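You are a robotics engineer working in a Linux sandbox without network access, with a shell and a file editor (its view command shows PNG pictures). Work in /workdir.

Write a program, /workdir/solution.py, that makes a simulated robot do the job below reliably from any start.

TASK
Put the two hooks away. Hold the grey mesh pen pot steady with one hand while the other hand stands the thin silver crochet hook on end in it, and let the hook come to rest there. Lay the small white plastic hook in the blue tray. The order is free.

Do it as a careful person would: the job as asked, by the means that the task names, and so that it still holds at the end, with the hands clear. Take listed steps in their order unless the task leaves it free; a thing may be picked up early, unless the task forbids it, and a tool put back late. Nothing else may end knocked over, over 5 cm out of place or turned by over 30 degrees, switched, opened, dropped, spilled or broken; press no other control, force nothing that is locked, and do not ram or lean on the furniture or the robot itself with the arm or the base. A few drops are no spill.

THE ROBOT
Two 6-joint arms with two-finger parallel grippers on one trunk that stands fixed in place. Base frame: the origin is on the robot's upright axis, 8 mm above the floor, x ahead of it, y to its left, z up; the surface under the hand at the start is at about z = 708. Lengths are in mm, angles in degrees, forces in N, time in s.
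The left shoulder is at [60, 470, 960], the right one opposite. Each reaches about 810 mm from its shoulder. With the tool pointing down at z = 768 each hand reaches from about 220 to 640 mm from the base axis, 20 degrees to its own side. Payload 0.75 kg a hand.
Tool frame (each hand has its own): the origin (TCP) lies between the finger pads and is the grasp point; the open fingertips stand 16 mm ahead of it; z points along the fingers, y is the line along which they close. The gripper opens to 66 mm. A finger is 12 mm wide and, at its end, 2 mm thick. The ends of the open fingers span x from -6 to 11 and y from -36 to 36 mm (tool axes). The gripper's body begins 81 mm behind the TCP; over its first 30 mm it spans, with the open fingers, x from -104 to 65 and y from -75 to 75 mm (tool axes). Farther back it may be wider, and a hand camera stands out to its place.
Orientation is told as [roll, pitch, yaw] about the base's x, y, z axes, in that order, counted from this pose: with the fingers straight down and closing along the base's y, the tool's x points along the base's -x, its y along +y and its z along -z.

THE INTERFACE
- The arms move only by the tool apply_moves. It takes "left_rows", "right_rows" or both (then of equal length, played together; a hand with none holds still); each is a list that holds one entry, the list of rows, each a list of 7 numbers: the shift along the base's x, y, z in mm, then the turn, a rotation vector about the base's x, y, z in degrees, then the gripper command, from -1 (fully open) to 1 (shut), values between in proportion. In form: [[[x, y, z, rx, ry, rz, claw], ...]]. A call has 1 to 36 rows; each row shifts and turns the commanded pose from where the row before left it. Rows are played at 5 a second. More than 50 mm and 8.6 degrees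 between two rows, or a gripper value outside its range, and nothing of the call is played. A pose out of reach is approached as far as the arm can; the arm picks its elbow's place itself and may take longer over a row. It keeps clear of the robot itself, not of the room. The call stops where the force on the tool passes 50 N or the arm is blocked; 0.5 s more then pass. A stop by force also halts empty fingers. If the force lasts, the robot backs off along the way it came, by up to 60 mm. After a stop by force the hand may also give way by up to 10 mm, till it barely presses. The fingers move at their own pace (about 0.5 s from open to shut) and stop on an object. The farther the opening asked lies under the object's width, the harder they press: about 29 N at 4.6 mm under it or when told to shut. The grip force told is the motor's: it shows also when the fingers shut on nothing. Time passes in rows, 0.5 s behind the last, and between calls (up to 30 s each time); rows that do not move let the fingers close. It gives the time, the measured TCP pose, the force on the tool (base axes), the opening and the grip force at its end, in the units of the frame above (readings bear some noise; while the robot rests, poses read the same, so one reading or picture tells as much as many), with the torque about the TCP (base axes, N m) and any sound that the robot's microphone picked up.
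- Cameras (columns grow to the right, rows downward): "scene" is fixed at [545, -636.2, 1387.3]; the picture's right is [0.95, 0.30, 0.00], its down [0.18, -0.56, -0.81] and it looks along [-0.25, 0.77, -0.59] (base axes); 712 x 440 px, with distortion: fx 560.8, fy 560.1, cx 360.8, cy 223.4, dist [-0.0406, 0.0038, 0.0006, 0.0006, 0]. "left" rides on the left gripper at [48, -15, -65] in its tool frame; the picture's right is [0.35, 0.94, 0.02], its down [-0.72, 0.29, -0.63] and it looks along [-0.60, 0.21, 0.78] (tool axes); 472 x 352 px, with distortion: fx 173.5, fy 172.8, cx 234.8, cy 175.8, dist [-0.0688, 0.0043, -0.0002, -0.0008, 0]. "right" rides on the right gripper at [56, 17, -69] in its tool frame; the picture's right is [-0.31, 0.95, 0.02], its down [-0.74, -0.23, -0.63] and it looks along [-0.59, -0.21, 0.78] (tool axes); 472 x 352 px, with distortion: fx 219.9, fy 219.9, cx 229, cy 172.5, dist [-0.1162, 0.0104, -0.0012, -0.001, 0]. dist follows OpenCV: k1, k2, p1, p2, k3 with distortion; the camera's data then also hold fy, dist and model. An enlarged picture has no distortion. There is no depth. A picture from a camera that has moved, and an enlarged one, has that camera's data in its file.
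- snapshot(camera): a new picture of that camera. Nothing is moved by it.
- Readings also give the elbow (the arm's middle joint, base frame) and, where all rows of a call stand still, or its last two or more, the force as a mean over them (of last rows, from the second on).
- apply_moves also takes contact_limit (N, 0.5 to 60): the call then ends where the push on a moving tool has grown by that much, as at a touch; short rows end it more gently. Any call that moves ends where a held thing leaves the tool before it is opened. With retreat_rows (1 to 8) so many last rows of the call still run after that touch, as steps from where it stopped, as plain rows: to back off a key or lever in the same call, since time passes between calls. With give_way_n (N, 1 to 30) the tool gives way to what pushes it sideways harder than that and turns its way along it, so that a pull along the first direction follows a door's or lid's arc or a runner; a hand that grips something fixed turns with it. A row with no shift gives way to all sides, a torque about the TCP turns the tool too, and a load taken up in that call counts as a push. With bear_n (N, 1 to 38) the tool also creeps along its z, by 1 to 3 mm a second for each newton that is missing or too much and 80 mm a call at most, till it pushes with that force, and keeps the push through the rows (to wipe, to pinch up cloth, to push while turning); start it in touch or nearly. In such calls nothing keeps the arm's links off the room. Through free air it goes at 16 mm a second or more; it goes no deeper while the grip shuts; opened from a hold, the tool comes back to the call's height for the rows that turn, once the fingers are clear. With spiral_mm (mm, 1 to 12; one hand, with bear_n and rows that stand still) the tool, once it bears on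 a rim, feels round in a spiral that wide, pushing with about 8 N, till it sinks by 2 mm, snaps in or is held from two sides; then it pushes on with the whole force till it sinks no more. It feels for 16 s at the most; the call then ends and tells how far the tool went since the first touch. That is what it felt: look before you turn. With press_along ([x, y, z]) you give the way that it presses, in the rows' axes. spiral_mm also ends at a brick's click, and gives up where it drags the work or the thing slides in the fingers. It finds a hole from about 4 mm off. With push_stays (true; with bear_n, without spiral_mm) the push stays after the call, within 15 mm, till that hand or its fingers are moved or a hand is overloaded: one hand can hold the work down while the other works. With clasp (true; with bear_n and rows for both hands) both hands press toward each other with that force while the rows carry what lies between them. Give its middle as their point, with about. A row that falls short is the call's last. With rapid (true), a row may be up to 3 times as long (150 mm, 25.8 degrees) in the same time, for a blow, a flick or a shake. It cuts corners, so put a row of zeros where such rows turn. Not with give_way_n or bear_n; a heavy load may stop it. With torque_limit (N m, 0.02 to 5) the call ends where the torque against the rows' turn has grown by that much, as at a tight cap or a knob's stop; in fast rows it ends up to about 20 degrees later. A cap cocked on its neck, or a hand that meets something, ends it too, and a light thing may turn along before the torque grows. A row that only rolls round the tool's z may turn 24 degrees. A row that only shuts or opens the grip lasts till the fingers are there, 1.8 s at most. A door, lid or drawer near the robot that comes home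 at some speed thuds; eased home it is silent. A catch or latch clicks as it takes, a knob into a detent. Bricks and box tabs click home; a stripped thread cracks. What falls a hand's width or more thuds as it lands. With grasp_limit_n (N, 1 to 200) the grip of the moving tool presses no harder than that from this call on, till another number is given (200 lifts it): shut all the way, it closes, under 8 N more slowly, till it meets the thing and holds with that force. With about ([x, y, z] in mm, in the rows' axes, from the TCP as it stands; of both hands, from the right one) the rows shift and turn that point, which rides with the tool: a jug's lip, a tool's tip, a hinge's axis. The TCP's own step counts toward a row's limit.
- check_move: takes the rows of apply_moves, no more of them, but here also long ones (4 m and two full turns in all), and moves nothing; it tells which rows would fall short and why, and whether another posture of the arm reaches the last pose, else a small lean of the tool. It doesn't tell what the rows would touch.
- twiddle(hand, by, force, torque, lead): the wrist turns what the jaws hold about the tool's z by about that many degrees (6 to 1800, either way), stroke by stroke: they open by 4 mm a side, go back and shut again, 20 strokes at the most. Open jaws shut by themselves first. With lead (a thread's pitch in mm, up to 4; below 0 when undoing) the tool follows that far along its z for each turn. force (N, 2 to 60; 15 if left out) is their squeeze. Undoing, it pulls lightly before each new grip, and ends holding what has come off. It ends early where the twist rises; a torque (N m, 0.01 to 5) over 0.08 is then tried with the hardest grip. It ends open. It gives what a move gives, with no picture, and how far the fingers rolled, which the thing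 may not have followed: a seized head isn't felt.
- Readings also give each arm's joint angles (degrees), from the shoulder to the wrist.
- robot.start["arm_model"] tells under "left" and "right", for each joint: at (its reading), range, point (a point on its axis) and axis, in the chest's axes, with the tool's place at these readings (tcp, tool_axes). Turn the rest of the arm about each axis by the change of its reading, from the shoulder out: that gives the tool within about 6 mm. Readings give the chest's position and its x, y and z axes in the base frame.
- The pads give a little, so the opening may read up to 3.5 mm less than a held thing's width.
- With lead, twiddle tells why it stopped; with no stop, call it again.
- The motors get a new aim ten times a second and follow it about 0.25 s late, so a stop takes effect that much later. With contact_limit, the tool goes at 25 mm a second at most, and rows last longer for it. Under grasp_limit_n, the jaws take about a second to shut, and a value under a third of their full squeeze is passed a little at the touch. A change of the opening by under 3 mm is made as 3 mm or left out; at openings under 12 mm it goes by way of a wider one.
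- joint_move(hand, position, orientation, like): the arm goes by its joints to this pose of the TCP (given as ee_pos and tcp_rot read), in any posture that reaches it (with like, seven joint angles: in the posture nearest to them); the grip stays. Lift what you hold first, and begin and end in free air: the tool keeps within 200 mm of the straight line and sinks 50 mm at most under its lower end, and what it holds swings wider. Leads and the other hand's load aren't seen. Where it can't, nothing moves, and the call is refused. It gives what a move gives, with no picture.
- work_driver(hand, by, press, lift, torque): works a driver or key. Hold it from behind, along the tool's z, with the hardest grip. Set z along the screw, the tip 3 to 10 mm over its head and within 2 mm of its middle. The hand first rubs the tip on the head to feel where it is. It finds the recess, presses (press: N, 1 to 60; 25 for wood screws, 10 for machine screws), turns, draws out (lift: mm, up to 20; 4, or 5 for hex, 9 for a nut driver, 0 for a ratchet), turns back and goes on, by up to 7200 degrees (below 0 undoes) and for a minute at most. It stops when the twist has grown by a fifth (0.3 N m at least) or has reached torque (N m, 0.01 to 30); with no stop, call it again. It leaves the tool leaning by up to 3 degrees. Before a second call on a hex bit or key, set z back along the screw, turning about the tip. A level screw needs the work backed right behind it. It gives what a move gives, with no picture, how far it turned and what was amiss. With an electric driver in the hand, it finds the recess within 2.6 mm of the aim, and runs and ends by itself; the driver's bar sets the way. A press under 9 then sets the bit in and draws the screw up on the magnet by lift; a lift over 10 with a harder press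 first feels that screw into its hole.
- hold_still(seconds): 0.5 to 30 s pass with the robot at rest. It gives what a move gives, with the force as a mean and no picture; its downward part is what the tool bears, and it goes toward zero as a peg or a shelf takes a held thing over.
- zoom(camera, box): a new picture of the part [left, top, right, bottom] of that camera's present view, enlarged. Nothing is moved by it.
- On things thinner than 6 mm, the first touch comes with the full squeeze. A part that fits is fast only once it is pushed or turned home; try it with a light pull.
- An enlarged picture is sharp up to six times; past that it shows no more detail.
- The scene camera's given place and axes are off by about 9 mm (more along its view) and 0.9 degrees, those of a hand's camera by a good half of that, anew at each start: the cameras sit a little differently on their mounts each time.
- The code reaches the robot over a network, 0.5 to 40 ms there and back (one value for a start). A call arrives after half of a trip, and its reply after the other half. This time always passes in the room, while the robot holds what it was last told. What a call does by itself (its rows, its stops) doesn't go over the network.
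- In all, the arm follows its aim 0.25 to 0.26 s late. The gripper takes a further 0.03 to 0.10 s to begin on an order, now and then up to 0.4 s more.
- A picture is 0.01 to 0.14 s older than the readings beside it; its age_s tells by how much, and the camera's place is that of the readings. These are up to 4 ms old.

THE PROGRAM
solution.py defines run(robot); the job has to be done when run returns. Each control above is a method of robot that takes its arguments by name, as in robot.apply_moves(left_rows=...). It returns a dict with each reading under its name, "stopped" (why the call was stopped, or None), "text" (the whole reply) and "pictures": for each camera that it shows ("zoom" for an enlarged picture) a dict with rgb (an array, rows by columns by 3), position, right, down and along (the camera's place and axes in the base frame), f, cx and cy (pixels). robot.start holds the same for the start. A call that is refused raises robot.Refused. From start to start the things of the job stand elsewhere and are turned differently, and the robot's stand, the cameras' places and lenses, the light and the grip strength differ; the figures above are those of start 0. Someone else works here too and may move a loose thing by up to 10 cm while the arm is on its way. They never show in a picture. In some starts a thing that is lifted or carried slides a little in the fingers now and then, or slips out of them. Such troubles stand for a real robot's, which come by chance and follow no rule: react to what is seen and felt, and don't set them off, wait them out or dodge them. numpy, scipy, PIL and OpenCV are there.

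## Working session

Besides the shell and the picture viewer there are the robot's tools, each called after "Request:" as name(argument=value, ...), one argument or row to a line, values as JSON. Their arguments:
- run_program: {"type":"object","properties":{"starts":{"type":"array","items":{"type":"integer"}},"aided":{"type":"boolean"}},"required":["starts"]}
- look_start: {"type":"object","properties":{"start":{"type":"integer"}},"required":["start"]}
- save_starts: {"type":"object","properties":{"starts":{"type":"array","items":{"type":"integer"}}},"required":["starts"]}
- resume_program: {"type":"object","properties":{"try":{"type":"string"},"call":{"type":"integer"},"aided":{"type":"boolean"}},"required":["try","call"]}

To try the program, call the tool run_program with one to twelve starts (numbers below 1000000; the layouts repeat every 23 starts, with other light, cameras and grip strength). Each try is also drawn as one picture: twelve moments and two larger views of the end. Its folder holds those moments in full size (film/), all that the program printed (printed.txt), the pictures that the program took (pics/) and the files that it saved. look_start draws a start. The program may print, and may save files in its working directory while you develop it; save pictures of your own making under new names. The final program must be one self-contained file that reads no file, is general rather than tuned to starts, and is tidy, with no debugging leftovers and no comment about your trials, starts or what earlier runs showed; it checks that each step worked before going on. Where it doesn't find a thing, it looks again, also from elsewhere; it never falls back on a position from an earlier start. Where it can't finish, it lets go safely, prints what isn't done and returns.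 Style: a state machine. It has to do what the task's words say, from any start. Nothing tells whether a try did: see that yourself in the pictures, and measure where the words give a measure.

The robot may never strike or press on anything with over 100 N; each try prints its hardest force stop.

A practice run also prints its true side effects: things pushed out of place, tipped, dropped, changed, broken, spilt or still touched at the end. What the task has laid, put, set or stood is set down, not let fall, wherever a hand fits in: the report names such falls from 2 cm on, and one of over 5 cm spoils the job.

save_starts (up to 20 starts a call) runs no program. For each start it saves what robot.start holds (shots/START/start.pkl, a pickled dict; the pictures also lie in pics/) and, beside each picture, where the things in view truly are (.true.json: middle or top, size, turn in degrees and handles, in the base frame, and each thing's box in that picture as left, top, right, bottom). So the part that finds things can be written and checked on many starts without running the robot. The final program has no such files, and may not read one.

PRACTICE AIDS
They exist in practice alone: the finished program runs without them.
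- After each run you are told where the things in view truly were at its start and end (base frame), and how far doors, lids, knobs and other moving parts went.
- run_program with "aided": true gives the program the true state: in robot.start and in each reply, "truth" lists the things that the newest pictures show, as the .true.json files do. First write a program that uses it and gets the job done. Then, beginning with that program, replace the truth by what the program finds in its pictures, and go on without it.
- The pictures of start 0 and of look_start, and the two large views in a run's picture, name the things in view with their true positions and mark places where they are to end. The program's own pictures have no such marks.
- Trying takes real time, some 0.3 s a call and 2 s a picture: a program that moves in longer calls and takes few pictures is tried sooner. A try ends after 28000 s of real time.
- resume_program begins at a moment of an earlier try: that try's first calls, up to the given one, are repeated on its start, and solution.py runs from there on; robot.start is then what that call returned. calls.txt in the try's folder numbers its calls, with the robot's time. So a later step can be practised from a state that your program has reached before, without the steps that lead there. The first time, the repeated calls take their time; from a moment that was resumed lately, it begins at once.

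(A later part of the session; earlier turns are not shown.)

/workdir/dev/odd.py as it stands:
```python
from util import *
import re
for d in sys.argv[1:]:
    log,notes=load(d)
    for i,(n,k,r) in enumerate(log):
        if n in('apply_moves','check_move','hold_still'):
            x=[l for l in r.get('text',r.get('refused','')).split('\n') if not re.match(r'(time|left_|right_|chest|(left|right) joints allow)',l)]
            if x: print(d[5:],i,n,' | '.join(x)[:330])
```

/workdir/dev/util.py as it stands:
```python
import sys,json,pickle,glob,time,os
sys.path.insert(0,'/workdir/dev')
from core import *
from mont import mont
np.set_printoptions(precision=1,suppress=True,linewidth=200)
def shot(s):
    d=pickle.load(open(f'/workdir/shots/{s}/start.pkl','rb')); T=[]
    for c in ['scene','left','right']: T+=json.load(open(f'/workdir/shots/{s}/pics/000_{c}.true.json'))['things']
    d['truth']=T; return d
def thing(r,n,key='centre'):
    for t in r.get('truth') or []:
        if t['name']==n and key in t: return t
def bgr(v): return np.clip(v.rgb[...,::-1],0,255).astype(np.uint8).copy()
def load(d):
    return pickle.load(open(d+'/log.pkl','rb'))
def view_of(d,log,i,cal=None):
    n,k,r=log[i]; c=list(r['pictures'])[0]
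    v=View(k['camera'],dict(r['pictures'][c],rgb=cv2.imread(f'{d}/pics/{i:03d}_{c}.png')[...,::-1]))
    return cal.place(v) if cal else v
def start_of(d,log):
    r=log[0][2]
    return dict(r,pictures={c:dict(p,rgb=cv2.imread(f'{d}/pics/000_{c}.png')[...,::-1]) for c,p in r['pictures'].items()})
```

Request:
run_program(
  starts=[0,3,4,10,12,14,16,17,18,22],
  aided=true,
)

```text
start 0: the program crashed; ended at 4 s after 2 calls; force stops 0; side effects: none; picture: runs/008_start0/film.png
truly, at the start (base frame, mm): pen pot middle [298.0, -66.0, 758.0], turned -126.0 degrees; crochet hook middle [622.0, 141.0, 710.0], turned -93.0 degrees; pot top [298.0, -66.0, 712.0], turned -126.0 degrees; white printed hook middle [523.0, 181.0, 723.0], turned 51.0 degrees; blue parts tray top [450.0, 10.0, 710.0], turned 156.0 degrees; blue parts tray middle [450.0, 10.0, 720.0], turned -114.0 degrees; press handle middle [461.0, -350.0, 842.0], slid to -0.0 (shut 0.0, open 42.0); press heater switch middle [462.0, -252.0, 739.0], turned to -12.0 degrees (shut -12.0, open 12.0); press cord middle [541.0, -205.0, 726.0]; press plug middle [598.0, -127.0, 747.0], turned -41.0 degrees
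truly, at the end (base frame, mm): pen pot middle [298.0, -66.0, 758.0], turned -126.0 degrees; crochet hook middle [622.0, 141.0, 710.0], turned -93.0 degrees; pot top [298.0, -66.0, 712.0], turned -126.0 degrees; white printed hook middle [523.0, 181.0, 723.0], turned 51.0 degrees; blue parts tray top [450.0, 10.0, 710.0], turned 156.0 degrees; dryer start key middle [319.0, -423.0, 747.0], slid to -0.0 (shut 0.0, open 1.0); press handle middle [461.0, -350.0, 842.0], slid to -0.0 (shut 0.0, open 42.0); dryer heat dial middle [239.0, -516.0, 757.0], turned to 0.0 degrees (shut 0.0, open 90.0); blue mounting block middle [346.0, -375.0, 717.0], turned -41.0 degrees; dryer lid middle [358.0, -542.0, 783.0], turned to -0.0 degrees (shut 0.0, open 100.0); spool dryer middle [336.0, -528.0, 743.0], turned -41.0 degrees; grey filament spool middle [362.0, -544.0, 736.0], turned -121.0 degrees; insert press middle [466.0, -330.0, 809.0], turned -41.0 degrees; light strip switch middle [209.0, -639.0, 760.0], turned to 12.0 degrees (shut -12.0, open 12.0); press heater switch middle [462.0, -252.0, 739.0], turned to -12.0 degrees (shut -12.0, open 12.0); blue parts tray middle [450.0, 10.0, 720.0], turned -114.0 degrees
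truly, parts that move: press handle slides from 0 (shut) to 42 (open) mm: -0 at the start, -0 to -0 on the way, -0 at the end; press heater switch turns from -12 (shut) to 12 (open) degrees: -12 at the start, -12 to -12 on the way, -12 at the end; dryer start key slides from 0 (shut) to 1 (open) mm: -0 at the start, -0 to -0 on the way, -0 at the end; dryer heat dial turns from 0 (shut) to 90 (open) degrees: 0 at the start, 0 to 0 on the way, 0 at the end; dryer lid turns from 0 (shut) to 100 (open) degrees: -0 at the start, -0 to -0 on the way, -0 at the end; light strip switch turns from -12 (shut) to 12 (open) degrees: 12 at the start, 12 to 12 on the way, 12 at the end
Traceback (most recent call last):
  File "solution.py", line 779, in run
    try: _run(SPY)
         ~~~~^^^^^
  File "solution.py", line 728, in run
    for a in (R,L): park(a)
                    ~~~~^^^
  File "solution.py", line 727, in park
    def park(a): a.travel(parking_pose(a,eyes.sight_lines(area()[::3]),max(cal.tray.place[2]+200,960)))
                          ~~~~~~~~~~~~^^^^^^^^^^^^^^^^^^^^^^^^^^^^^^^^^^^^^^^^^^^^^^^^^^^^^^^^^^^^^^^^
  File "solution.py", line 706, in parking_pose
    merit -= 6 * np.abs(q[:, 0] - inward * 45 * DEG) + rise / 30
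numpy._core._exceptions._UFuncOutputCastingError: Cannot cast ufunc 'subtract' output from dtype('float64') to dtype('int64') with casting rule 'same_kind'

start 3: the program crashed; ended at 0 s after 1 calls; force stops 0; side effects: none; picture: runs/008_start3/film.png
truly, at the start (base frame, mm): pen pot middle [369.0, -120.0, 873.0], turned 8.0 degrees; crochet hook middle [350.0, 376.0, 821.0], turned -61.0 degrees; pot top [369.0, -120.0, 822.0], turned 8.0 degrees; white printed hook middle [337.0, 157.0, 835.0], turned 132.0 degrees; blue parts tray top [476.0, 144.0, 822.0], turned -165.0 degrees; press heater switch middle [586.0, -77.0, 854.0], turned to -12.0 degrees (shut -12.0, open 12.0); blue parts tray middle [475.0, 144.0, 833.0], turned -75.0 degrees; press cord middle [611.0, 24.0, 839.0]; press handle middle [664.0, -157.0, 970.0], slid to -0.0 (shut 0.0, open 48.0); press plug middle [595.0, 133.0, 863.0], turned 4.0 degrees; insert press middle [652.0, -137.0, 933.0], turned 4.0 degrees; kitchen scale tare button middle [542.0, 268.0, 838.0], slid to -0.0 (shut 0.0, open 2.0); blue mounting block middle [591.0, -270.0, 829.0], turned 4.0 degrees; dryer plug middle [691.0, 139.0, 863.0], turned 4.0 degrees
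truly, at the end (base frame, mm): pen pot middle [369.0, -120.0, 873.0], turned 8.0 degrees; crochet hook middle [350.0, 376.0, 821.0], turned -61.0 degrees; pot top [369.0, -120.0, 822.0], turned 8.0 degrees; white printed hook middle [337.0, 157.0, 835.0], turned 132.0 degrees; blue parts tray top [476.0, 144.0, 822.0], turned -165.0 degrees; press heater switch middle [586.0, -77.0, 854.0], turned to -12.0 degrees (shut -12.0, open 12.0); blue parts tray middle [475.0, 144.0, 833.0], turned -75.0 degrees; press cord middle [611.0, 24.0, 839.0]; press handle middle [664.0, -157.0, 970.0], slid to -0.0 (shut 0.0, open 48.0); press plug middle [595.0, 133.0, 863.0], turned 4.0 degrees; insert press middle [652.0, -137.0, 933.0], turned 4.0 degrees; kitchen scale tare button middle [542.0, 268.0, 838.0], slid to -0.0 (shut 0.0, open 2.0); blue mounting block middle [591.0, -270.0, 829.0], turned 4.0 degrees; dryer plug middle [691.0, 139.0, 863.0], turned 4.0 degrees
truly, parts that move: press heater switch turns from -12 (shut) to 12 (open) degrees: -12 at the start, -12 to -12 on the way, -12 at the end; press handle slides from 0 (shut) to 48 (open) mm: -0 at the start, -0 to -0 on the way, -0 at the end; kitchen scale tare button slides from 0 (shut) to 2 (open) mm: -0 at the start, -0 to -0 on the way, -0 at the end
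Traceback (most recent call last):
  File "solution.py", line 779, in run
    try: _run(SPY)
         ~~~~^^^^^
  File "solution.py", line 728, in run
    for a in (R,L): park(a)
                    ~~~~^^^
  File "solution.py", line 727, in park
    def park(a): a.travel(parking_pose(a,eyes.sight_lines(area()[::3]),max(cal.tray.place[2]+200,960)))
                          ~~~~~~~~~~~~^^^^^^^^^^^^^^^^^^^^^^^^^^^^^^^^^^^^^^^^^^^^^^^^^^^^^^^^^^^^^^^^
  File "solution.py", line 706, in parking_pose
    merit -= 6 * np.abs(q[:, 0] - inward * 45 * DEG) + rise / 30
numpy._core._exceptions._UFuncOutputCastingError: Cannot cast ufunc 'subtract' output from dtype('float64') to dtype('int64') with casting rule 'same_kind'

start 4: the program crashed; ended at 0 s after 1 calls; force stops 0; side effects: none; picture: runs/008_start4/film.png
truly, at the start (base frame, mm): pen pot middle [411.0, 42.0, 771.0], turned -34.0 degrees; crochet hook middle [399.0, 481.0, 729.0], turned 38.0 degrees; pot top [411.0, 42.0, 730.0], turned -34.0 degrees; white printed hook middle [296.0, 427.0, 740.0], turned 151.0 degrees; blue parts tray top [444.0, 221.0, 729.0], turned -85.0 degrees; plate cleaner bottle trigger middle [580.0, 508.0, 897.0], turned to -0.0 degrees (shut 0.0, open 20.0); plate cleaner bottle middle [554.0, 520.0, 833.0], turned 156.0 degrees; press heater switch middle [549.0, 34.0, 759.0], turned to -12.0 degrees (shut -12.0, open 12.0); blue parts tray middle [444.0, 221.0, 739.0], turned 5.0 degrees; press handle middle [613.0, -41.0, 862.0], slid to -0.0 (shut 0.0, open 42.0); kitchen scale tare button middle [518.0, 330.0, 745.0], slid to -0.0 (shut 0.0, open 2.0); press cord middle [577.0, 122.0, 745.0]; blue mounting block middle [542.0, -137.0, 736.0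], turned 0.0 degrees; press plug middle [569.0, 219.0, 766.0], turned 0.0 degrees; insert press middle [603.0, -22.0, 828.0], turned 0.0 degrees; kitchen scale middle [597.0, 386.0, 735.0], turned -87.0 degrees
truly, at the end (base frame, mm): pen pot middle [411.0, 42.0, 771.0], turned -34.0 degrees; crochet hook middle [399.0, 481.0, 729.0], turned 38.0 degrees; pot top [411.0, 42.0, 730.0], turned -34.0 degrees; white printed hook middle [296.0, 427.0, 740.0], turned 151.0 degrees; blue parts tray top [444.0, 221.0, 729.0], turned -85.0 degrees; plate cleaner bottle trigger middle [580.0, 508.0, 897.0], turned to -0.0 degrees (shut 0.0, open 20.0); plate cleaner bottle middle [554.0, 520.0, 833.0], turned 156.0 degrees; press heater switch middle [549.0, 34.0, 759.0], turned to -12.0 degrees (shut -12.0, open 12.0); blue parts tray middle [444.0, 221.0, 739.0], turned 5.0 degrees; press handle middle [613.0, -41.0, 862.0], slid to -0.0 (shut 0.0, open 42.0); kitchen scale tare button middle [518.0, 330.0, 745.0], slid to -0.0 (shut 0.0, open 2.0); press cord middle [577.0, 122.0, 745.0]; blue mounting block middle [542.0, -137.0, 736.0], turned 0.0 degrees; press plug middle [569.0, 219.0, 766.0], turned 0.0 degrees; insert press middle [603.0, -22.0, 828.0], turned 0.0 degrees; kitchen scale middle [597.0, 386.0, 735.0], turned -87.0 degrees
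truly, parts that move: plate cleaner bottle trigger turns from 0 (shut) to 20 (open) degrees: -0 at the start, -0 to -0 on the way, -0 at the end; press heater switch turns from -12 (shut) to 12 (open) degrees: -12 at the start, -12 to -12 on the way, -12 at the end; press handle slides from 0 (shut) to 42 (open) mm: -0 at the start, -0 to -0 on the way, -0 at the end; kitchen scale tare button slides from 0 (shut) to 2 (open) mm: -0 at the start, -0 to -0 on the way, -0 at the end
Traceback (most recent call last):
  File "solution.py", line 779, in run
    try: _run(SPY)
         ~~~~^^^^^
  File "solution.py", line 728, in run
    for a in (R,L): park(a)
                    ~~~~^^^
  File "solution.py", line 727, in park
    def park(a): a.travel(parking_pose(a,eyes.sight_lines(area()[::3]),max(cal.tray.place[2]+200,960)))
                          ~~~~~~~~~~~~^^^^^^^^^^^^^^^^^^^^^^^^^^^^^^^^^^^^^^^^^^^^^^^^^^^^^^^^^^^^^^^^
  File "solution.py", line 706, in parking_pose
    merit -= 6 * np.abs(q[:, 0] - inward * 45 * DEG) + rise / 30
numpy._core._exceptions._UFuncOutputCastingError: Cannot cast ufunc 'subtract' output from dtype('float64') to dtype('int64') with casting rule 'same_kind'

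start 10: the program crashed; ended at 0 s after 1 calls; force stops 0; side effects: none; picture: runs/008_start10/film.png
truly, at the start (base frame, mm): pen pot middle [357.0, -121.0, 850.0], turned 108.0 degrees; crochet hook middle [499.0, 369.0, 805.0], turned -137.0 degrees; pot top [357.0, -121.0, 806.0], turned 108.0 degrees; white printed hook middle [424.0, 240.0, 817.0], turned -19.0 degrees; blue parts tray top [454.0, 97.0, 805.0], turned 27.0 degrees; blue parts tray middle [454.0, 97.0, 816.0], turned 117.0 degrees; kitchen scale tare button middle [600.0, 223.0, 822.0], slid to -0.0 (shut 0.0, open 2.0); press plug middle [659.0, 57.0, 846.0], turned -6.0 degrees; press heater switch middle [614.0, -144.0, 838.0], turned to -12.0 degrees (shut -12.0, open 12.0); plate cleaner bottle middle [640.0, 459.0, 920.0], turned -157.0 degrees; kitchen scale middle [705.0, 246.0, 812.0], turned -110.0 degrees; blue mounting block middle [533.0, -325.0, 813.0], turned 28.0 degrees; press cord middle [656.0, -51.0, 823.0]; press handle middle [675.0, -235.0, 952.0], slid to -0.0 (shut 0.0, open 47.0)
truly, at the end (base frame, mm): pen pot middle [357.0, -121.0, 850.0], turned 108.0 degrees; crochet hook middle [499.0, 369.0, 805.0], turned -137.0 degrees; pot top [357.0, -121.0, 806.0], turned 108.0 degrees; white printed hook middle [424.0, 240.0, 817.0], turned -19.0 degrees; blue parts tray top [454.0, 97.0, 805.0], turned 27.0 degrees; blue parts tray middle [454.0, 97.0, 816.0], turned 117.0 degrees; kitchen scale tare button middle [600.0, 223.0, 822.0], slid to -0.0 (shut 0.0, open 2.0); press plug middle [659.0, 57.0, 846.0], turned -6.0 degrees; press heater switch middle [614.0, -144.0, 838.0], turned to -12.0 degrees (shut -12.0, open 12.0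); plate cleaner bottle middle [640.0, 459.0, 920.0], turned -157.0 degrees; kitchen scale middle [705.0, 246.0, 812.0], turned -110.0 degrees; blue mounting block middle [533.0, -325.0, 813.0], turned 28.0 degrees; press cord middle [656.0, -51.0, 823.0]; press handle middle [675.0, -235.0, 952.0], slid to -0.0 (shut 0.0, open 47.0)
truly, parts that move: kitchen scale tare button slides from 0 (shut) to 2 (open) mm: -0 at the start, -0 to -0 on the way, -0 at the end; press heater switch turns from -12 (shut) to 12 (open) degrees: -12 at the start, -12 to -12 on the way, -12 at the end; press handle slides from 0 (shut) to 47 (open) mm: -0 at the start, -0 to -0 on the way, -0 at the end
Traceback (most recent call last):
  File "solution.py", line 779, in run
    try: _run(SPY)
         ~~~~^^^^^
  File "solution.py", line 728, in run
    for a in (R,L): park(a)
                    ~~~~^^^
  File "solution.py", line 727, in park
    def park(a): a.travel(parking_pose(a,eyes.sight_lines(area()[::3]),max(cal.tray.place[2]+200,960)))
                          ~~~~~~~~~~~~^^^^^^^^^^^^^^^^^^^^^^^^^^^^^^^^^^^^^^^^^^^^^^^^^^^^^^^^^^^^^^^^
  File "solution.py", line 706, in parking_pose
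    merit -= 6 * np.abs(q[:, 0] - inward * 45 * DEG) + rise / 30
numpy._core._exceptions._UFuncOutputCastingError: Cannot cast ufunc 'subtract' output from dtype('float64') to dtype('int64') with casting rule 'same_kind'

start 12: the program ran to its end; ended at 89 s after 57 calls; force stops 0; side effects: none; picture: runs/008_start12/film.png
truly, at the start (base frame, mm): pen pot middle [271.0, -46.0, 781.0], turned 92.0 degrees; crochet hook middle [316.0, 422.0, 733.0], turned 169.0 degrees; pot top [271.0, -46.0, 734.0], turned 92.0 degrees; white printed hook middle [228.0, 166.0, 746.0], turned -62.0 degrees; blue parts tray top [367.0, 265.0, 733.0], turned -97.0 degrees; plate cleaner bottle trigger middle [483.0, 483.0, 905.0], turned to -0.0 degrees (shut 0.0, open 20.0); plate cleaner bottle middle [454.0, 490.0, 839.0], turned 166.0 degrees; press heater switch middle [464.0, -47.0, 763.0], turned to -12.0 degrees (shut -12.0, open 12.0); press plug middle [501.0, 140.0, 771.0], turned -5.0 degrees; press cord middle [501.0, 40.0, 750.0]; blue parts tray middle [367.0, 265.0, 744.0], turned -7.0 degrees; press handle middle [522.0, -130.0, 869.0], slid to -0.0 (shut 0.0, open 43.0); kitchen scale tare button middle [472.0, 269.0, 749.0], slid to -0.0 (shut 0.0, open 2.0); lid middle [598.0, 464.0, 767.0], turned -118.0 degrees; insert press middle [514.0, -109.0, 835.0], turned -5.0 degrees; bed glue pot middle [598.0, 464.0, 750.0], turned -118.0 degrees
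truly, at the end (base frame, mm): pen pot middle [271.0, -46.0, 781.0], turned 92.0 degrees; crochet hook middle [316.0, 422.0, 733.0], turned 169.0 degrees; pot top [271.0, -46.0, 734.0], turned 92.0 degrees; white printed hook middle [228.0, 166.0, 746.0], turned -62.0 degrees; blue parts tray top [367.0, 265.0, 733.0], turned -97.0 degrees; blue parts tray middle [367.0, 265.0, 744.0], turned -7.0 degrees; plate cleaner bottle trigger middle [483.0, 483.0, 905.0], turned to -0.0 degrees (shut 0.0, open 20.0); plate cleaner bottle middle [454.0, 490.0, 839.0], turned 166.0 degrees; press handle middle [522.0, -130.0, 869.0], slid to -0.0 (shut 0.0, open 43.0); press heater switch middle [464.0, -47.0, 763.0], turned to -12.0 degrees (shut -12.0, open 12.0); kitchen scale tare button middle [472.0, 269.0, 749.0], slid to -0.0 (shut 0.0, open 2.0); blue mounting block middle [442.0, -220.0, 740.0], turned -5.0 degrees; insert press middle [514.0, -109.0, 835.0], turned -5.0 degrees; dryer start key middle [449.0, -276.0, 771.0], slid to -0.0 (shut 0.0, open 1.0); press cord middle [501.0, 40.0, 750.0]; press plug middle [501.0, 140.0, 771.0], turned -5.0 degrees
truly, parts that move: plate cleaner bottle trigger turns from 0 (shut) to 20 (open) degrees: -0 at the start, -0 to -0 on the way, -0 at the end; press heater switch turns from -12 (shut) to 12 (open) degrees: -12 at the start, -12 to -12 on the way, -12 at the end; press handle slides from 0 (shut) to 43 (open) mm: -0 at the start, -0 to -0 on the way, -0 at the end; kitchen scale tare button slides from 0 (shut) to 2 (open) mm: -0 at the start, -0 to -0 on the way, -0 at the end; dryer heat dial turns from 0 (shut) to 90 (open) degrees: 0 at the start, 0 to 0 on the way, 0 at the end; dryer start key slides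 from 0 (shut) to 1 (open) mm: -0 at the start, -0 to -0 on the way, -0 at the end; dryer lid turns from 0 (shut) to 100 (open) degrees: -0 at the start, -0 to -0 on the way, -0 at the end; home key slides from 0 (shut) to 1 (open) mm: -0 at the start, -0 to -0 on the way, -0 at the end

start 14: the program ran to its end; ended at 94 s after 58 calls; force stops 0; side effects: none; picture: runs/008_start14/film.png
truly, at the start (base frame, mm): pen pot middle [462.0, -26.0, 856.0], turned 111.0 degrees; crochet hook middle [432.0, 442.0, 808.0], turned -107.0 degrees; pot top [462.0, -26.0, 809.0], turned 111.0 degrees; white printed hook middle [342.0, 319.0, 821.0], turned -178.0 degrees; blue parts tray top [520.0, 177.0, 808.0], turned 20.0 degrees; blue parts tray middle [520.0, 177.0, 820.0], turned 110.0 degrees; plate cleaner bottle trigger middle [583.0, 501.0, 994.0], turned to -0.0 degrees (shut 0.0, open 20.0); press heater switch middle [647.0, -35.0, 841.0], turned to -12.0 degrees (shut -12.0, open 12.0); plate cleaner bottle middle [554.0, 516.0, 923.0], turned 152.0 degrees; press cord middle [670.0, 64.0, 826.0]; press plug middle [651.0, 171.0, 849.0], turned 5.0 degrees; kitchen scale tare button middle [591.0, 298.0, 825.0], slid to -0.0 (shut 0.0, open 2.0); press handle middle [725.0, -112.0, 955.0], slid to -0.0 (shut 0.0, open 47.0); insert press middle [713.0, -92.0, 918.0], turned 5.0 degrees; blue mounting block middle [657.0, -224.0, 816.0], turned 5.0 degrees; kitchen scale middle [679.0, 359.0, 815.0], turned -88.0 degrees
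truly, at the end (base frame, mm): pen pot middle [462.0, -26.0, 856.0], turned 111.0 degrees; crochet hook middle [432.0, 442.0, 808.0], turned -107.0 degrees; pot top [462.0, -26.0, 809.0], turned 111.0 degrees; white printed hook middle [342.0, 319.0, 821.0], turned -178.0 degrees; blue parts tray top [520.0, 177.0, 808.0], turned 20.0 degrees; press heater switch middle [647.0, -35.0, 841.0], turned to -12.0 degrees (shut -12.0, open 12.0); press handle middle [725.0, -112.0, 955.0], slid to -0.0 (shut 0.0, open 47.0); blue parts tray middle [520.0, 177.0, 820.0], turned 110.0 degrees; blue mounting block middle [657.0, -224.0, 816.0], turned 5.0 degrees; plate cleaner bottle middle [554.0, 516.0, 923.0], turned 152.0 degrees; press cord middle [670.0, 64.0, 826.0]; insert press middle [713.0, -92.0, 918.0], turned 5.0 degrees; plate cleaner bottle trigger middle [583.0, 501.0, 994.0], turned to -0.0 degrees (shut 0.0, open 20.0); dryer start key middle [675.0, -283.0, 849.0], slid to -0.0 (shut 0.0, open 2.0); press plug middle [651.0, 171.0, 849.0], turned 5.0 degrees; kitchen scale tare button middle [591.0, 298.0, 825.0], slid to -0.0 (shut 0.0, open 2.0)
truly, parts that move: plate cleaner bottle trigger turns from 0 (shut) to 20 (open) degrees: -0 at the start, -0 to -0 on the way, -0 at the end; press heater switch turns from -12 (shut) to 12 (open) degrees: -12 at the start, -12 to -12 on the way, -12 at the end; kitchen scale tare button slides from 0 (shut) to 2 (open) mm: -0 at the start, -0 to -0 on the way, -0 at the end; press handle slides from 0 (shut) to 47 (open) mm: -0 at the start, -0 to -0 on the way, -0 at the end; dryer start key slides from 0 (shut) to 2 (open) mm: -0 at the start, -0 to -0 on the way, -0 at the end

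start 16: the program crashed; ended at 0 s after 1 calls; force stops 0; side effects: none; picture: runs/008_start16/film.png
truly, at the start (base frame, mm): pen pot middle [356.0, 51.0, 780.0], turned -81.0 degrees; crochet hook middle [314.0, 427.0, 732.0], turned -177.0 degrees; pot top [356.0, 51.0, 734.0], turned -81.0 degrees; white printed hook middle [225.0, 303.0, 745.0], turned 92.0 degrees; blue parts tray top [362.0, 259.0, 733.0], turned -179.0 degrees; press heater switch middle [484.0, 16.0, 762.0], turned to -12.0 degrees (shut -12.0, open 12.0); plate cleaner bottle trigger middle [484.0, 538.0, 902.0], turned to -0.0 degrees (shut 0.0, open 20.0); press handle middle [545.0, -63.0, 866.0], slid to -0.0 (shut 0.0, open 43.0); press cord middle [517.0, 103.0, 749.0]; blue parts tray middle [362.0, 259.0, 743.0], turned -89.0 degrees; blue mounting block middle [429.0, -153.0, 739.0], turned 10.0 degrees; press plug middle [514.0, 201.0, 770.0], turned -3.0 degrees; insert press middle [537.0, -44.0, 832.0], turned -3.0 degrees; plate cleaner bottle middle [458.0, 552.0, 837.0], turned 152.0 degrees; dryer start key middle [479.0, -211.0, 770.0], slid to -0.0 (shut 0.0, open 1.0); kitchen scale tare button middle [493.0, 312.0, 748.0], slid to -0.0 (shut 0.0, open 2.0)
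truly, at the end (base frame, mm): pen pot middle [356.0, 51.0, 780.0], turned -81.0 degrees; crochet hook middle [314.0, 427.0, 732.0], turned -177.0 degrees; pot top [356.0, 51.0, 734.0], turned -81.0 degrees; white printed hook middle [225.0, 303.0, 745.0], turned 92.0 degrees; blue parts tray top [362.0, 259.0, 733.0], turned -179.0 degrees; press heater switch middle [484.0, 16.0, 762.0], turned to -12.0 degrees (shut -12.0, open 12.0); plate cleaner bottle trigger middle [484.0, 538.0, 902.0], turned to -0.0 degrees (shut 0.0, open 20.0); press handle middle [545.0, -63.0, 866.0], slid to -0.0 (shut 0.0, open 43.0); press cord middle [517.0, 103.0, 749.0]; blue parts tray middle [362.0, 259.0, 743.0], turned -89.0 degrees; blue mounting block middle [429.0, -153.0, 739.0], turned 10.0 degrees; press plug middle [514.0, 201.0, 770.0], turned -3.0 degrees; insert press middle [537.0, -44.0, 832.0], turned -3.0 degrees; plate cleaner bottle middle [458.0, 552.0, 837.0], turned 152.0 degrees; dryer start key middle [479.0, -211.0, 770.0], slid to -0.0 (shut 0.0, open 1.0); kitchen scale tare button middle [493.0, 312.0, 748.0], slid to -0.0 (shut 0.0, open 2.0)
truly, parts that move: press heater switch turns from -12 (shut) to 12 (open) degrees: -12 at the start, -12 to -12 on the way, -12 at the end; plate cleaner bottle trigger turns from 0 (shut) to 20 (open) degrees: -0 at the start, -0 to -0 on the way, -0 at the end; press handle slides from 0 (shut) to 43 (open) mm: -0 at the start, -0 to -0 on the way, -0 at the end; dryer start key slides from 0 (shut) to 1 (open) mm: -0 at the start, -0 to -0 on the way, -0 at the end; kitchen scale tare button slides from 0 (shut) to 2 (open) mm: -0 at the start, -0 to -0 on the way, -0 at the end
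Traceback (most recent call last):
  File "solution.py", line 779, in run
    try: _run(SPY)
         ~~~~^^^^^
  File "solution.py", line 728, in run
    for a in (R,L): park(a)
                    ~~~~^^^
  File "solution.py", line 727, in park
    def park(a): a.travel(parking_pose(a,eyes.sight_lines(area()[::3]),max(cal.tray.place[2]+200,960)))
                          ~~~~~~~~~~~~^^^^^^^^^^^^^^^^^^^^^^^^^^^^^^^^^^^^^^^^^^^^^^^^^^^^^^^^^^^^^^^^
  File "solution.py", line 706, in parking_pose
    merit -= 6 * np.abs(q[:, 0] - inward * 45 * DEG) + rise / 30
numpy._core._exceptions._UFuncOutputCastingError: Cannot cast ufunc 'subtract' output from dtype('float64') to dtype('int64') with casting rule 'same_kind'

start 17: the program ran to its end; ended at 114 s after 62 calls; force stops 0; side effects: none; picture: runs/008_start17/film.png
truly, at the start (base frame, mm): pen pot middle [363.0, 46.0, 852.0], turned 148.0 degrees; crochet hook middle [387.0, 438.0, 804.0], turned -101.0 degrees; pot top [363.0, 46.0, 806.0], turned 148.0 degrees; white printed hook middle [265.0, 363.0, 817.0], turned 99.0 degrees; blue parts tray top [407.0, 254.0, 805.0], turned 143.0 degrees; plate cleaner bottle trigger middle [548.0, 525.0, 991.0], turned to -0.0 degrees (shut 0.0, open 20.0); press heater switch middle [556.0, -20.0, 837.0], turned to -12.0 degrees (shut -12.0, open 12.0); blue parts tray middle [407.0, 254.0, 816.0], turned -127.0 degrees; plate cleaner bottle middle [523.0, 545.0, 920.0], turned 141.0 degrees; press cord middle [588.0, 77.0, 822.0]; press plug middle [579.0, 185.0, 846.0], turned 0.0 degrees; press handle middle [627.0, -104.0, 951.0], slid to -0.0 (shut 0.0, open 47.0); insert press middle [617.0, -83.0, 914.0], turned 0.0 degrees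; blue mounting block middle [549.0, -209.0, 812.0], turned 0.0 degrees; kitchen scale tare button middle [535.0, 321.0, 822.0], slid to -0.0 (shut 0.0, open 2.0); teal glue applicator middle [590.0, 594.0, 838.0], turned -56.0 degrees
truly, at the end (base frame, mm): pen pot middle [363.0, 46.0, 852.0], turned 148.0 degrees; crochet hook middle [387.0, 438.0, 804.0], turned -101.0 degrees; pot top [363.0, 46.0, 806.0], turned 148.0 degrees; white printed hook middle [265.0, 363.0, 817.0], turned 99.0 degrees; blue parts tray top [407.0, 254.0, 805.0], turned 143.0 degrees; blue parts tray middle [407.0, 254.0, 816.0], turned -127.0 degrees; press heater switch middle [556.0, -20.0, 837.0], turned to -12.0 degrees (shut -12.0, open 12.0); press handle middle [627.0, -104.0, 951.0], slid to -0.0 (shut 0.0, open 47.0); plate cleaner bottle trigger middle [548.0, 525.0, 991.0], turned to -0.0 degrees (shut 0.0, open 20.0); plate cleaner bottle middle [523.0, 545.0, 920.0], turned 141.0 degrees; kitchen scale tare button middle [535.0, 321.0, 822.0], slid to -0.0 (shut 0.0, open 2.0); press cord middle [588.0, 77.0, 822.0]; press plug middle [579.0, 185.0, 846.0], turned 0.0 degrees; brass insert middle [549.0, -209.0, 825.0], slid to 0.0 (shut 0.0, open 5.0); insert press middle [617.0, -83.0, 914.0], turned 0.0 degrees; blue mounting block middle [549.0, -209.0, 812.0], turned 0.0 degrees
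truly, parts that move: plate cleaner bottle trigger turns from 0 (shut) to 20 (open) degrees: -0 at the start, -0 to -0 on the way, -0 at the end; press heater switch turns from -12 (shut) to 12 (open) degrees: -12 at the start, -12 to -12 on the way, -12 at the end; press handle slides from 0 (shut) to 47 (open) mm: -0 at the start, -0 to -0 on the way, -0 at the end; kitchen scale tare button slides from 0 (shut) to 2 (open) mm: -0 at the start, -0 to -0 on the way, -0 at the end; dryer start key slides from 0 (shut) to 2 (open) mm: -0 at the start, -0 to -0 on the way, -0 at the end; brass insert slides from 0 (shut) to 5 (open) mm: 0 at the start, 0 to 0 on the way, 0 at the end

start 18: the program crashed; ended at 76 s after 33 calls; force stops 0; side effects: none; picture: runs/008_start18/film.png
truly, at the start (base frame, mm): pen pot middle [241.0, 41.0, 769.0], turned 117.0 degrees; crochet hook middle [377.0, 397.0, 727.0], turned 85.0 degrees; pot top [241.0, 41.0, 728.0], turned 117.0 degrees; white printed hook middle [372.0, 279.0, 738.0], turned -165.0 degrees; blue parts tray top [387.0, 144.0, 727.0], turned 109.0 degrees; dryer heat dial middle [487.0, -371.0, 775.0], turned to 0.0 degrees (shut 0.0, open 90.0); light strip switch middle [542.0, -489.0, 779.0], turned to 12.0 degrees (shut -12.0, open 12.0); heat key middle [540.0, -513.0, 776.0], slid to -0.0 (shut 0.0, open 1.0); model dial middle [563.0, -505.0, 785.0], turned to 0.0 degrees (shut 0.0, open 90.0); plate cleaner bottle trigger middle [509.0, 498.0, 899.0], turned to -0.0 degrees (shut 0.0, open 20.0); stop key middle [538.0, -562.0, 776.0], slid to -0.0 (shut 0.0, open 1.0); filament guide tube middle [701.0, -446.0, 933.0]; printer power switch middle [563.0, -582.0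, 779.0], turned to 12.0 degrees (shut -12.0, open 12.0); grey phone stand middle [676.0, -521.0, 842.0], turned -2.0 degrees; dryer lid middle [598.0, -315.0, 801.0], turned to -0.0 degrees (shut 0.0, open 100.0); plate cleaner bottle middle [480.0, 506.0, 833.0], turned 165.0 degrees
truly, at the end (base frame, mm): pen pot middle [241.0, 41.0, 769.0], turned 117.0 degrees; crochet hook middle [377.0, 397.0, 727.0], turned 85.0 degrees; pot top [241.0, 41.0, 728.0], turned 117.0 degrees; white printed hook middle [372.0, 279.0, 738.0], turned -165.0 degrees; blue parts tray top [387.0, 144.0, 727.0], turned 109.0 degrees; press plug middle [523.0, 171.0, 765.0], turned -2.0 degrees; kitchen scale tare button middle [472.0, 302.0, 743.0], slid to -0.0 (shut 0.0, open 2.0); blue parts tray middle [387.0, 144.0, 737.0], turned -161.0 degrees; plate cleaner bottle trigger middle [509.0, 498.0, 899.0], turned to -0.0 degrees (shut 0.0, open 20.0); dryer plug middle [610.0, 168.0, 765.0], turned -2.0 degrees; press cord middle [527.0, 71.0, 744.0]; kitchen scale middle [564.0, 338.0, 733.0], turned -101.0 degrees; press heater switch middle [495.0, -17.0, 757.0], turned to -12.0 degrees (shut -12.0, open 12.0); dryer heat dial middle [487.0, -371.0, 775.0], turned to 0.0 degrees (shut 0.0, open 90.0); plate cleaner bottle middle [480.0, 506.0, 833.0], turned 165.0 degrees; press handle middle [557.0, -96.0, 862.0], slid to -0.0 (shut 0.0, open 43.0)
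truly, parts that move: dryer heat dial turns from 0 (shut) to 90 (open) degrees: 0 at the start, 0 to 0 on the way, 0 at the end; light strip switch turns from -12 (shut) to 12 (open) degrees: 12 at the start, 12 to 12 on the way, 12 at the end; heat key slides from 0 (shut) to 1 (open) mm: -0 at the start, -0 to -0 on the way, -0 at the end; model dial turns from 0 (shut) to 90 (open) degrees: 0 at the start, 0 to 0 on the way, 0 at the end; plate cleaner bottle trigger turns from 0 (shut) to 20 (open) degrees: -0 at the start, -0 to -0 on the way, -0 at the end; stop key slides from 0 (shut) to 1 (open) mm: -0 at the start, -0 to -0 on the way, -0 at the end; printer power switch turns from -12 (shut) to 12 (open) degrees: 12 at the start, 12 to 12 on the way, 12 at the end; dryer lid turns from 0 (shut) to 100 (open) degrees: -0 at the start, -0 to -0 on the way, -0 at the end
Traceback (most recent call last):
  File "solution.py", line 779, in run
    try: _run(SPY)
         ~~~~^^^^^
  File "solution.py", line 736, in run
    park(a)
    ~~~~^^^
  File "solution.py", line 727, in park
    def park(a): a.travel(parking_pose(a,eyes.sight_lines(area()[::3]),max(cal.tray.place[2]+200,960)))
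                          ~~~~~~~~~~~~^^^^^^^^^^^^^^^^^^^^^^^^^^^^^^^^^^^^^^^^^^^^^^^^^^^^^^^^^^^^^^^^
  File "solution.py", line 706, in parking_pose
    merit -= 6 * np.abs(q[:, 0] - inward * 45 * DEG) + rise / 30
numpy._core._exceptions._UFuncOutputCastingError: Cannot cast ufunc 'subtract' output from dtype('float64') to dtype('int64') with casting rule 'same_kind'

start 22: the program crashed; ended at 0 s after 1 calls; force stops 0; side effects: none; picture: runs/008_start22/film.png
truly, at the start (base frame, mm): pen pot middle [626.0, 269.0, 866.0], turned 75.0 degrees; crochet hook middle [403.0, 573.0, 817.0], turned -2.0 degrees; white printed hook middle [355.0, 481.0, 830.0], turned -153.0 degrees; blue parts tray top [541.0, 416.0, 817.0], turned -79.0 degrees; blue parts tray middle [541.0, 416.0, 828.0], turned 11.0 degrees; kitchen scale tare button middle [634.0, 505.0, 835.0], slid to -0.0 (shut 0.0, open 2.0); press plug middle [694.0, 373.0, 859.0], turned 7.0 degrees
truly, at the end (base frame, mm): pen pot middle [626.0, 269.0, 866.0], turned 75.0 degrees; crochet hook middle [403.0, 573.0, 817.0], turned -2.0 degrees; white printed hook middle [355.0, 481.0, 830.0], turned -153.0 degrees; blue parts tray top [541.0, 416.0, 817.0], turned -79.0 degrees; blue parts tray middle [541.0, 416.0, 828.0], turned 11.0 degrees; kitchen scale tare button middle [634.0, 505.0, 835.0], slid to -0.0 (shut 0.0, open 2.0); press plug middle [694.0, 373.0, 859.0], turned 7.0 degrees
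truly, parts that move: kitchen scale tare button slides from 0 (shut) to 2 (open) mm: -0 at the start, -0 to -0 on the way, -0 at the end
Traceback (most recent call last):
  File "solution.py", line 779, in run
    try: _run(SPY)
         ~~~~^^^^^
  File "solution.py", line 728, in run
    for a in (R,L): park(a)
                    ~~~~^^^
  File "solution.py", line 727, in park
    def park(a): a.travel(parking_pose(a,eyes.sight_lines(area()[::3]),max(cal.tray.place[2]+200,960)))
                          ~~~~~~~~~~~~^^^^^^^^^^^^^^^^^^^^^^^^^^^^^^^^^^^^^^^^^^^^^^^^^^^^^^^^^^^^^^^^
  File "solution.py", line 706, in parking_pose
    merit -= 6 * np.abs(q[:, 0] - inward * 45 * DEG) + rise / 30
numpy._core._exceptions._UFuncOutputCastingError: Cannot cast ufunc 'subtract' output from dtype('float64') to dtype('int64') with casting rule 'same_kind'
```

```bash
cd /workdir; for d in runs/008*; do echo $d; grep -c None $d/out.txt; tail -4 $d/out.txt | grep -v errors | cut -c1-200; done; python3 dev/odd.py runs/008*
```

```text
runs/008_start0
0
[2] real 4 cpu 1
runs/008_start10
0
[1] real 1 cpu 1
runs/008_start12
0
[32] left [-43.7  21.6  63.3  -2.8 109.8 -10.8] [ 0.1  0.2  0.4  0.2 -0.4  0.3] (82, array([-0.2, -0.3,  0. ])) [ 8.4 -3.6  5.8] 123.7
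[33] [0.7, 0.3, 0.2, 0.3, 0.5, 0.6, 0.5, 0.5, 0.4, 0.5, 1.2, 0.6]
[57] real 86 cpu 6
runs/008_start14
0
[33] left [ -56.3  -30.8  116.2   20.7   54.  -120. ] [-0.8  0.7 -0.7  1.1  1.5 -0.6] (77, array([-2.1,  1. ,  0. ])) [-3.   3.2  4. ] 132.9
[34] [0.5, 0.4, 0.4, 0.9, 0.3, 0.7, 0.6, 0.5, 0.4, 0.5, 0.4, 0.7]
[58] real 81 cpu 5
runs/008_start16
0
[1] real 1 cpu 1
runs/008_start17
0
[35] left [  78.9  -18.8  119.9  -36.7  105.5 -146. ] [-0.5  0.7  0.4  0.4  0.2  0.2] (90, array([-2.9, -1.5,  0. ])) [ 7.8 -4.2  7.9] 129.9
[37] [0.7, 0.4, 0.2, 1.7, 0.7, 0.6, 0.5, 0.6, 0.8, 1.5, 0.6, 0.9]
[62] real 104 cpu 6
runs/008_start18
0
[27] left [ -63.3   24.2   62.2   13.4   86.8 -153.3] [-0.9  1.2 -0.8  1.   1.1 -0.6] (85, array([0. , 1.6, 0. ])) [ 3.1 -2.5  2.3] 117.1
[30] left [ -84.5    8.2  115.6   35.6   58.7 -104.2] [-0.2  0.4 -0.   0.4  0.9 -0.5] (60, array([-3.4, -0.9,  0. ])) [ 1.8 -2.1  2.3] 117.1
[33] left [-32.9  24.1  59.9  -8.5 108.4  25.2] [ 0.5  1.9 -0.5 -0.3  0.5  0. ] (90, array([ 1. , -0.2,  0. ])) [ 1.8 -2.3  1.5] 117.2
[33] real 68 cpu 6
runs/008_start22
0
[1] real 1 cpu 1
runs/008_start3
0
[1] real 1 cpu 1
runs/008_start4
0
[1] real 1 cpu 1
008_start17 28 apply_moves left hand out of reach, approached as far as the arm can: row 35 (row 35: the arm would meet the robot's body; short by 4.0 mm and 0.0 degrees)
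008_start17 29 apply_moves left hand out of reach, approached as far as the arm can: row 1 (row 1: the arm would meet the robot's body; short by 9.0 mm and 0.0 degrees)
```

```bash
cd /workdir && ls && ls dev dev/src runs | head -120 && wc -l dev/src/*.py dev/*.py
```

```text
dev
pics
runs
shots
solution.py
start0
tmp
dev:
build.py
cal1.py
collect.py
core.py
devlog.py
ed.py
kin.py
lag.py
maps.py
mont.py
odd.py
ov.py
showlog.py
src
summ.py
t1.py
t2.py
t3.py
t4.py
tags.py
util.py

dev/src:
10_base.py
20_view.py
30_tray.py
50_room.py
60_arm.py
70_eyes.py

runs:
003_start1
004_start1
005_start19
005_start2
005_start7
006_start3
007_start6
008_start0
008_start10
008_start12
008_start14
008_start16
008_start17
008_start18
008_start22
008_start3
008_start4
  124 dev/src/10_base.py
   70 dev/src/20_view.py
  176 dev/src/30_tray.py
   40 dev/src/50_room.py
  175 dev/src/60_arm.py
  124 dev/src/70_eyes.py
    7 dev/build.py
   52 dev/cal1.py
   47 dev/collect.py
  707 dev/core.py
   24 dev/devlog.py
    6 dev/ed.py
   66 dev/kin.py
   10 dev/lag.py
   33 dev/maps.py
   17 dev/mont.py
    8 dev/odd.py
   25 dev/ov.py
    8 dev/showlog.py
   12 dev/summ.py
   30 dev/t1.py
   13 dev/t2.py
   17 dev/t3.py
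   11 dev/t4.py
    3 dev/tags.py
   22 dev/util.py
 1827 total
```

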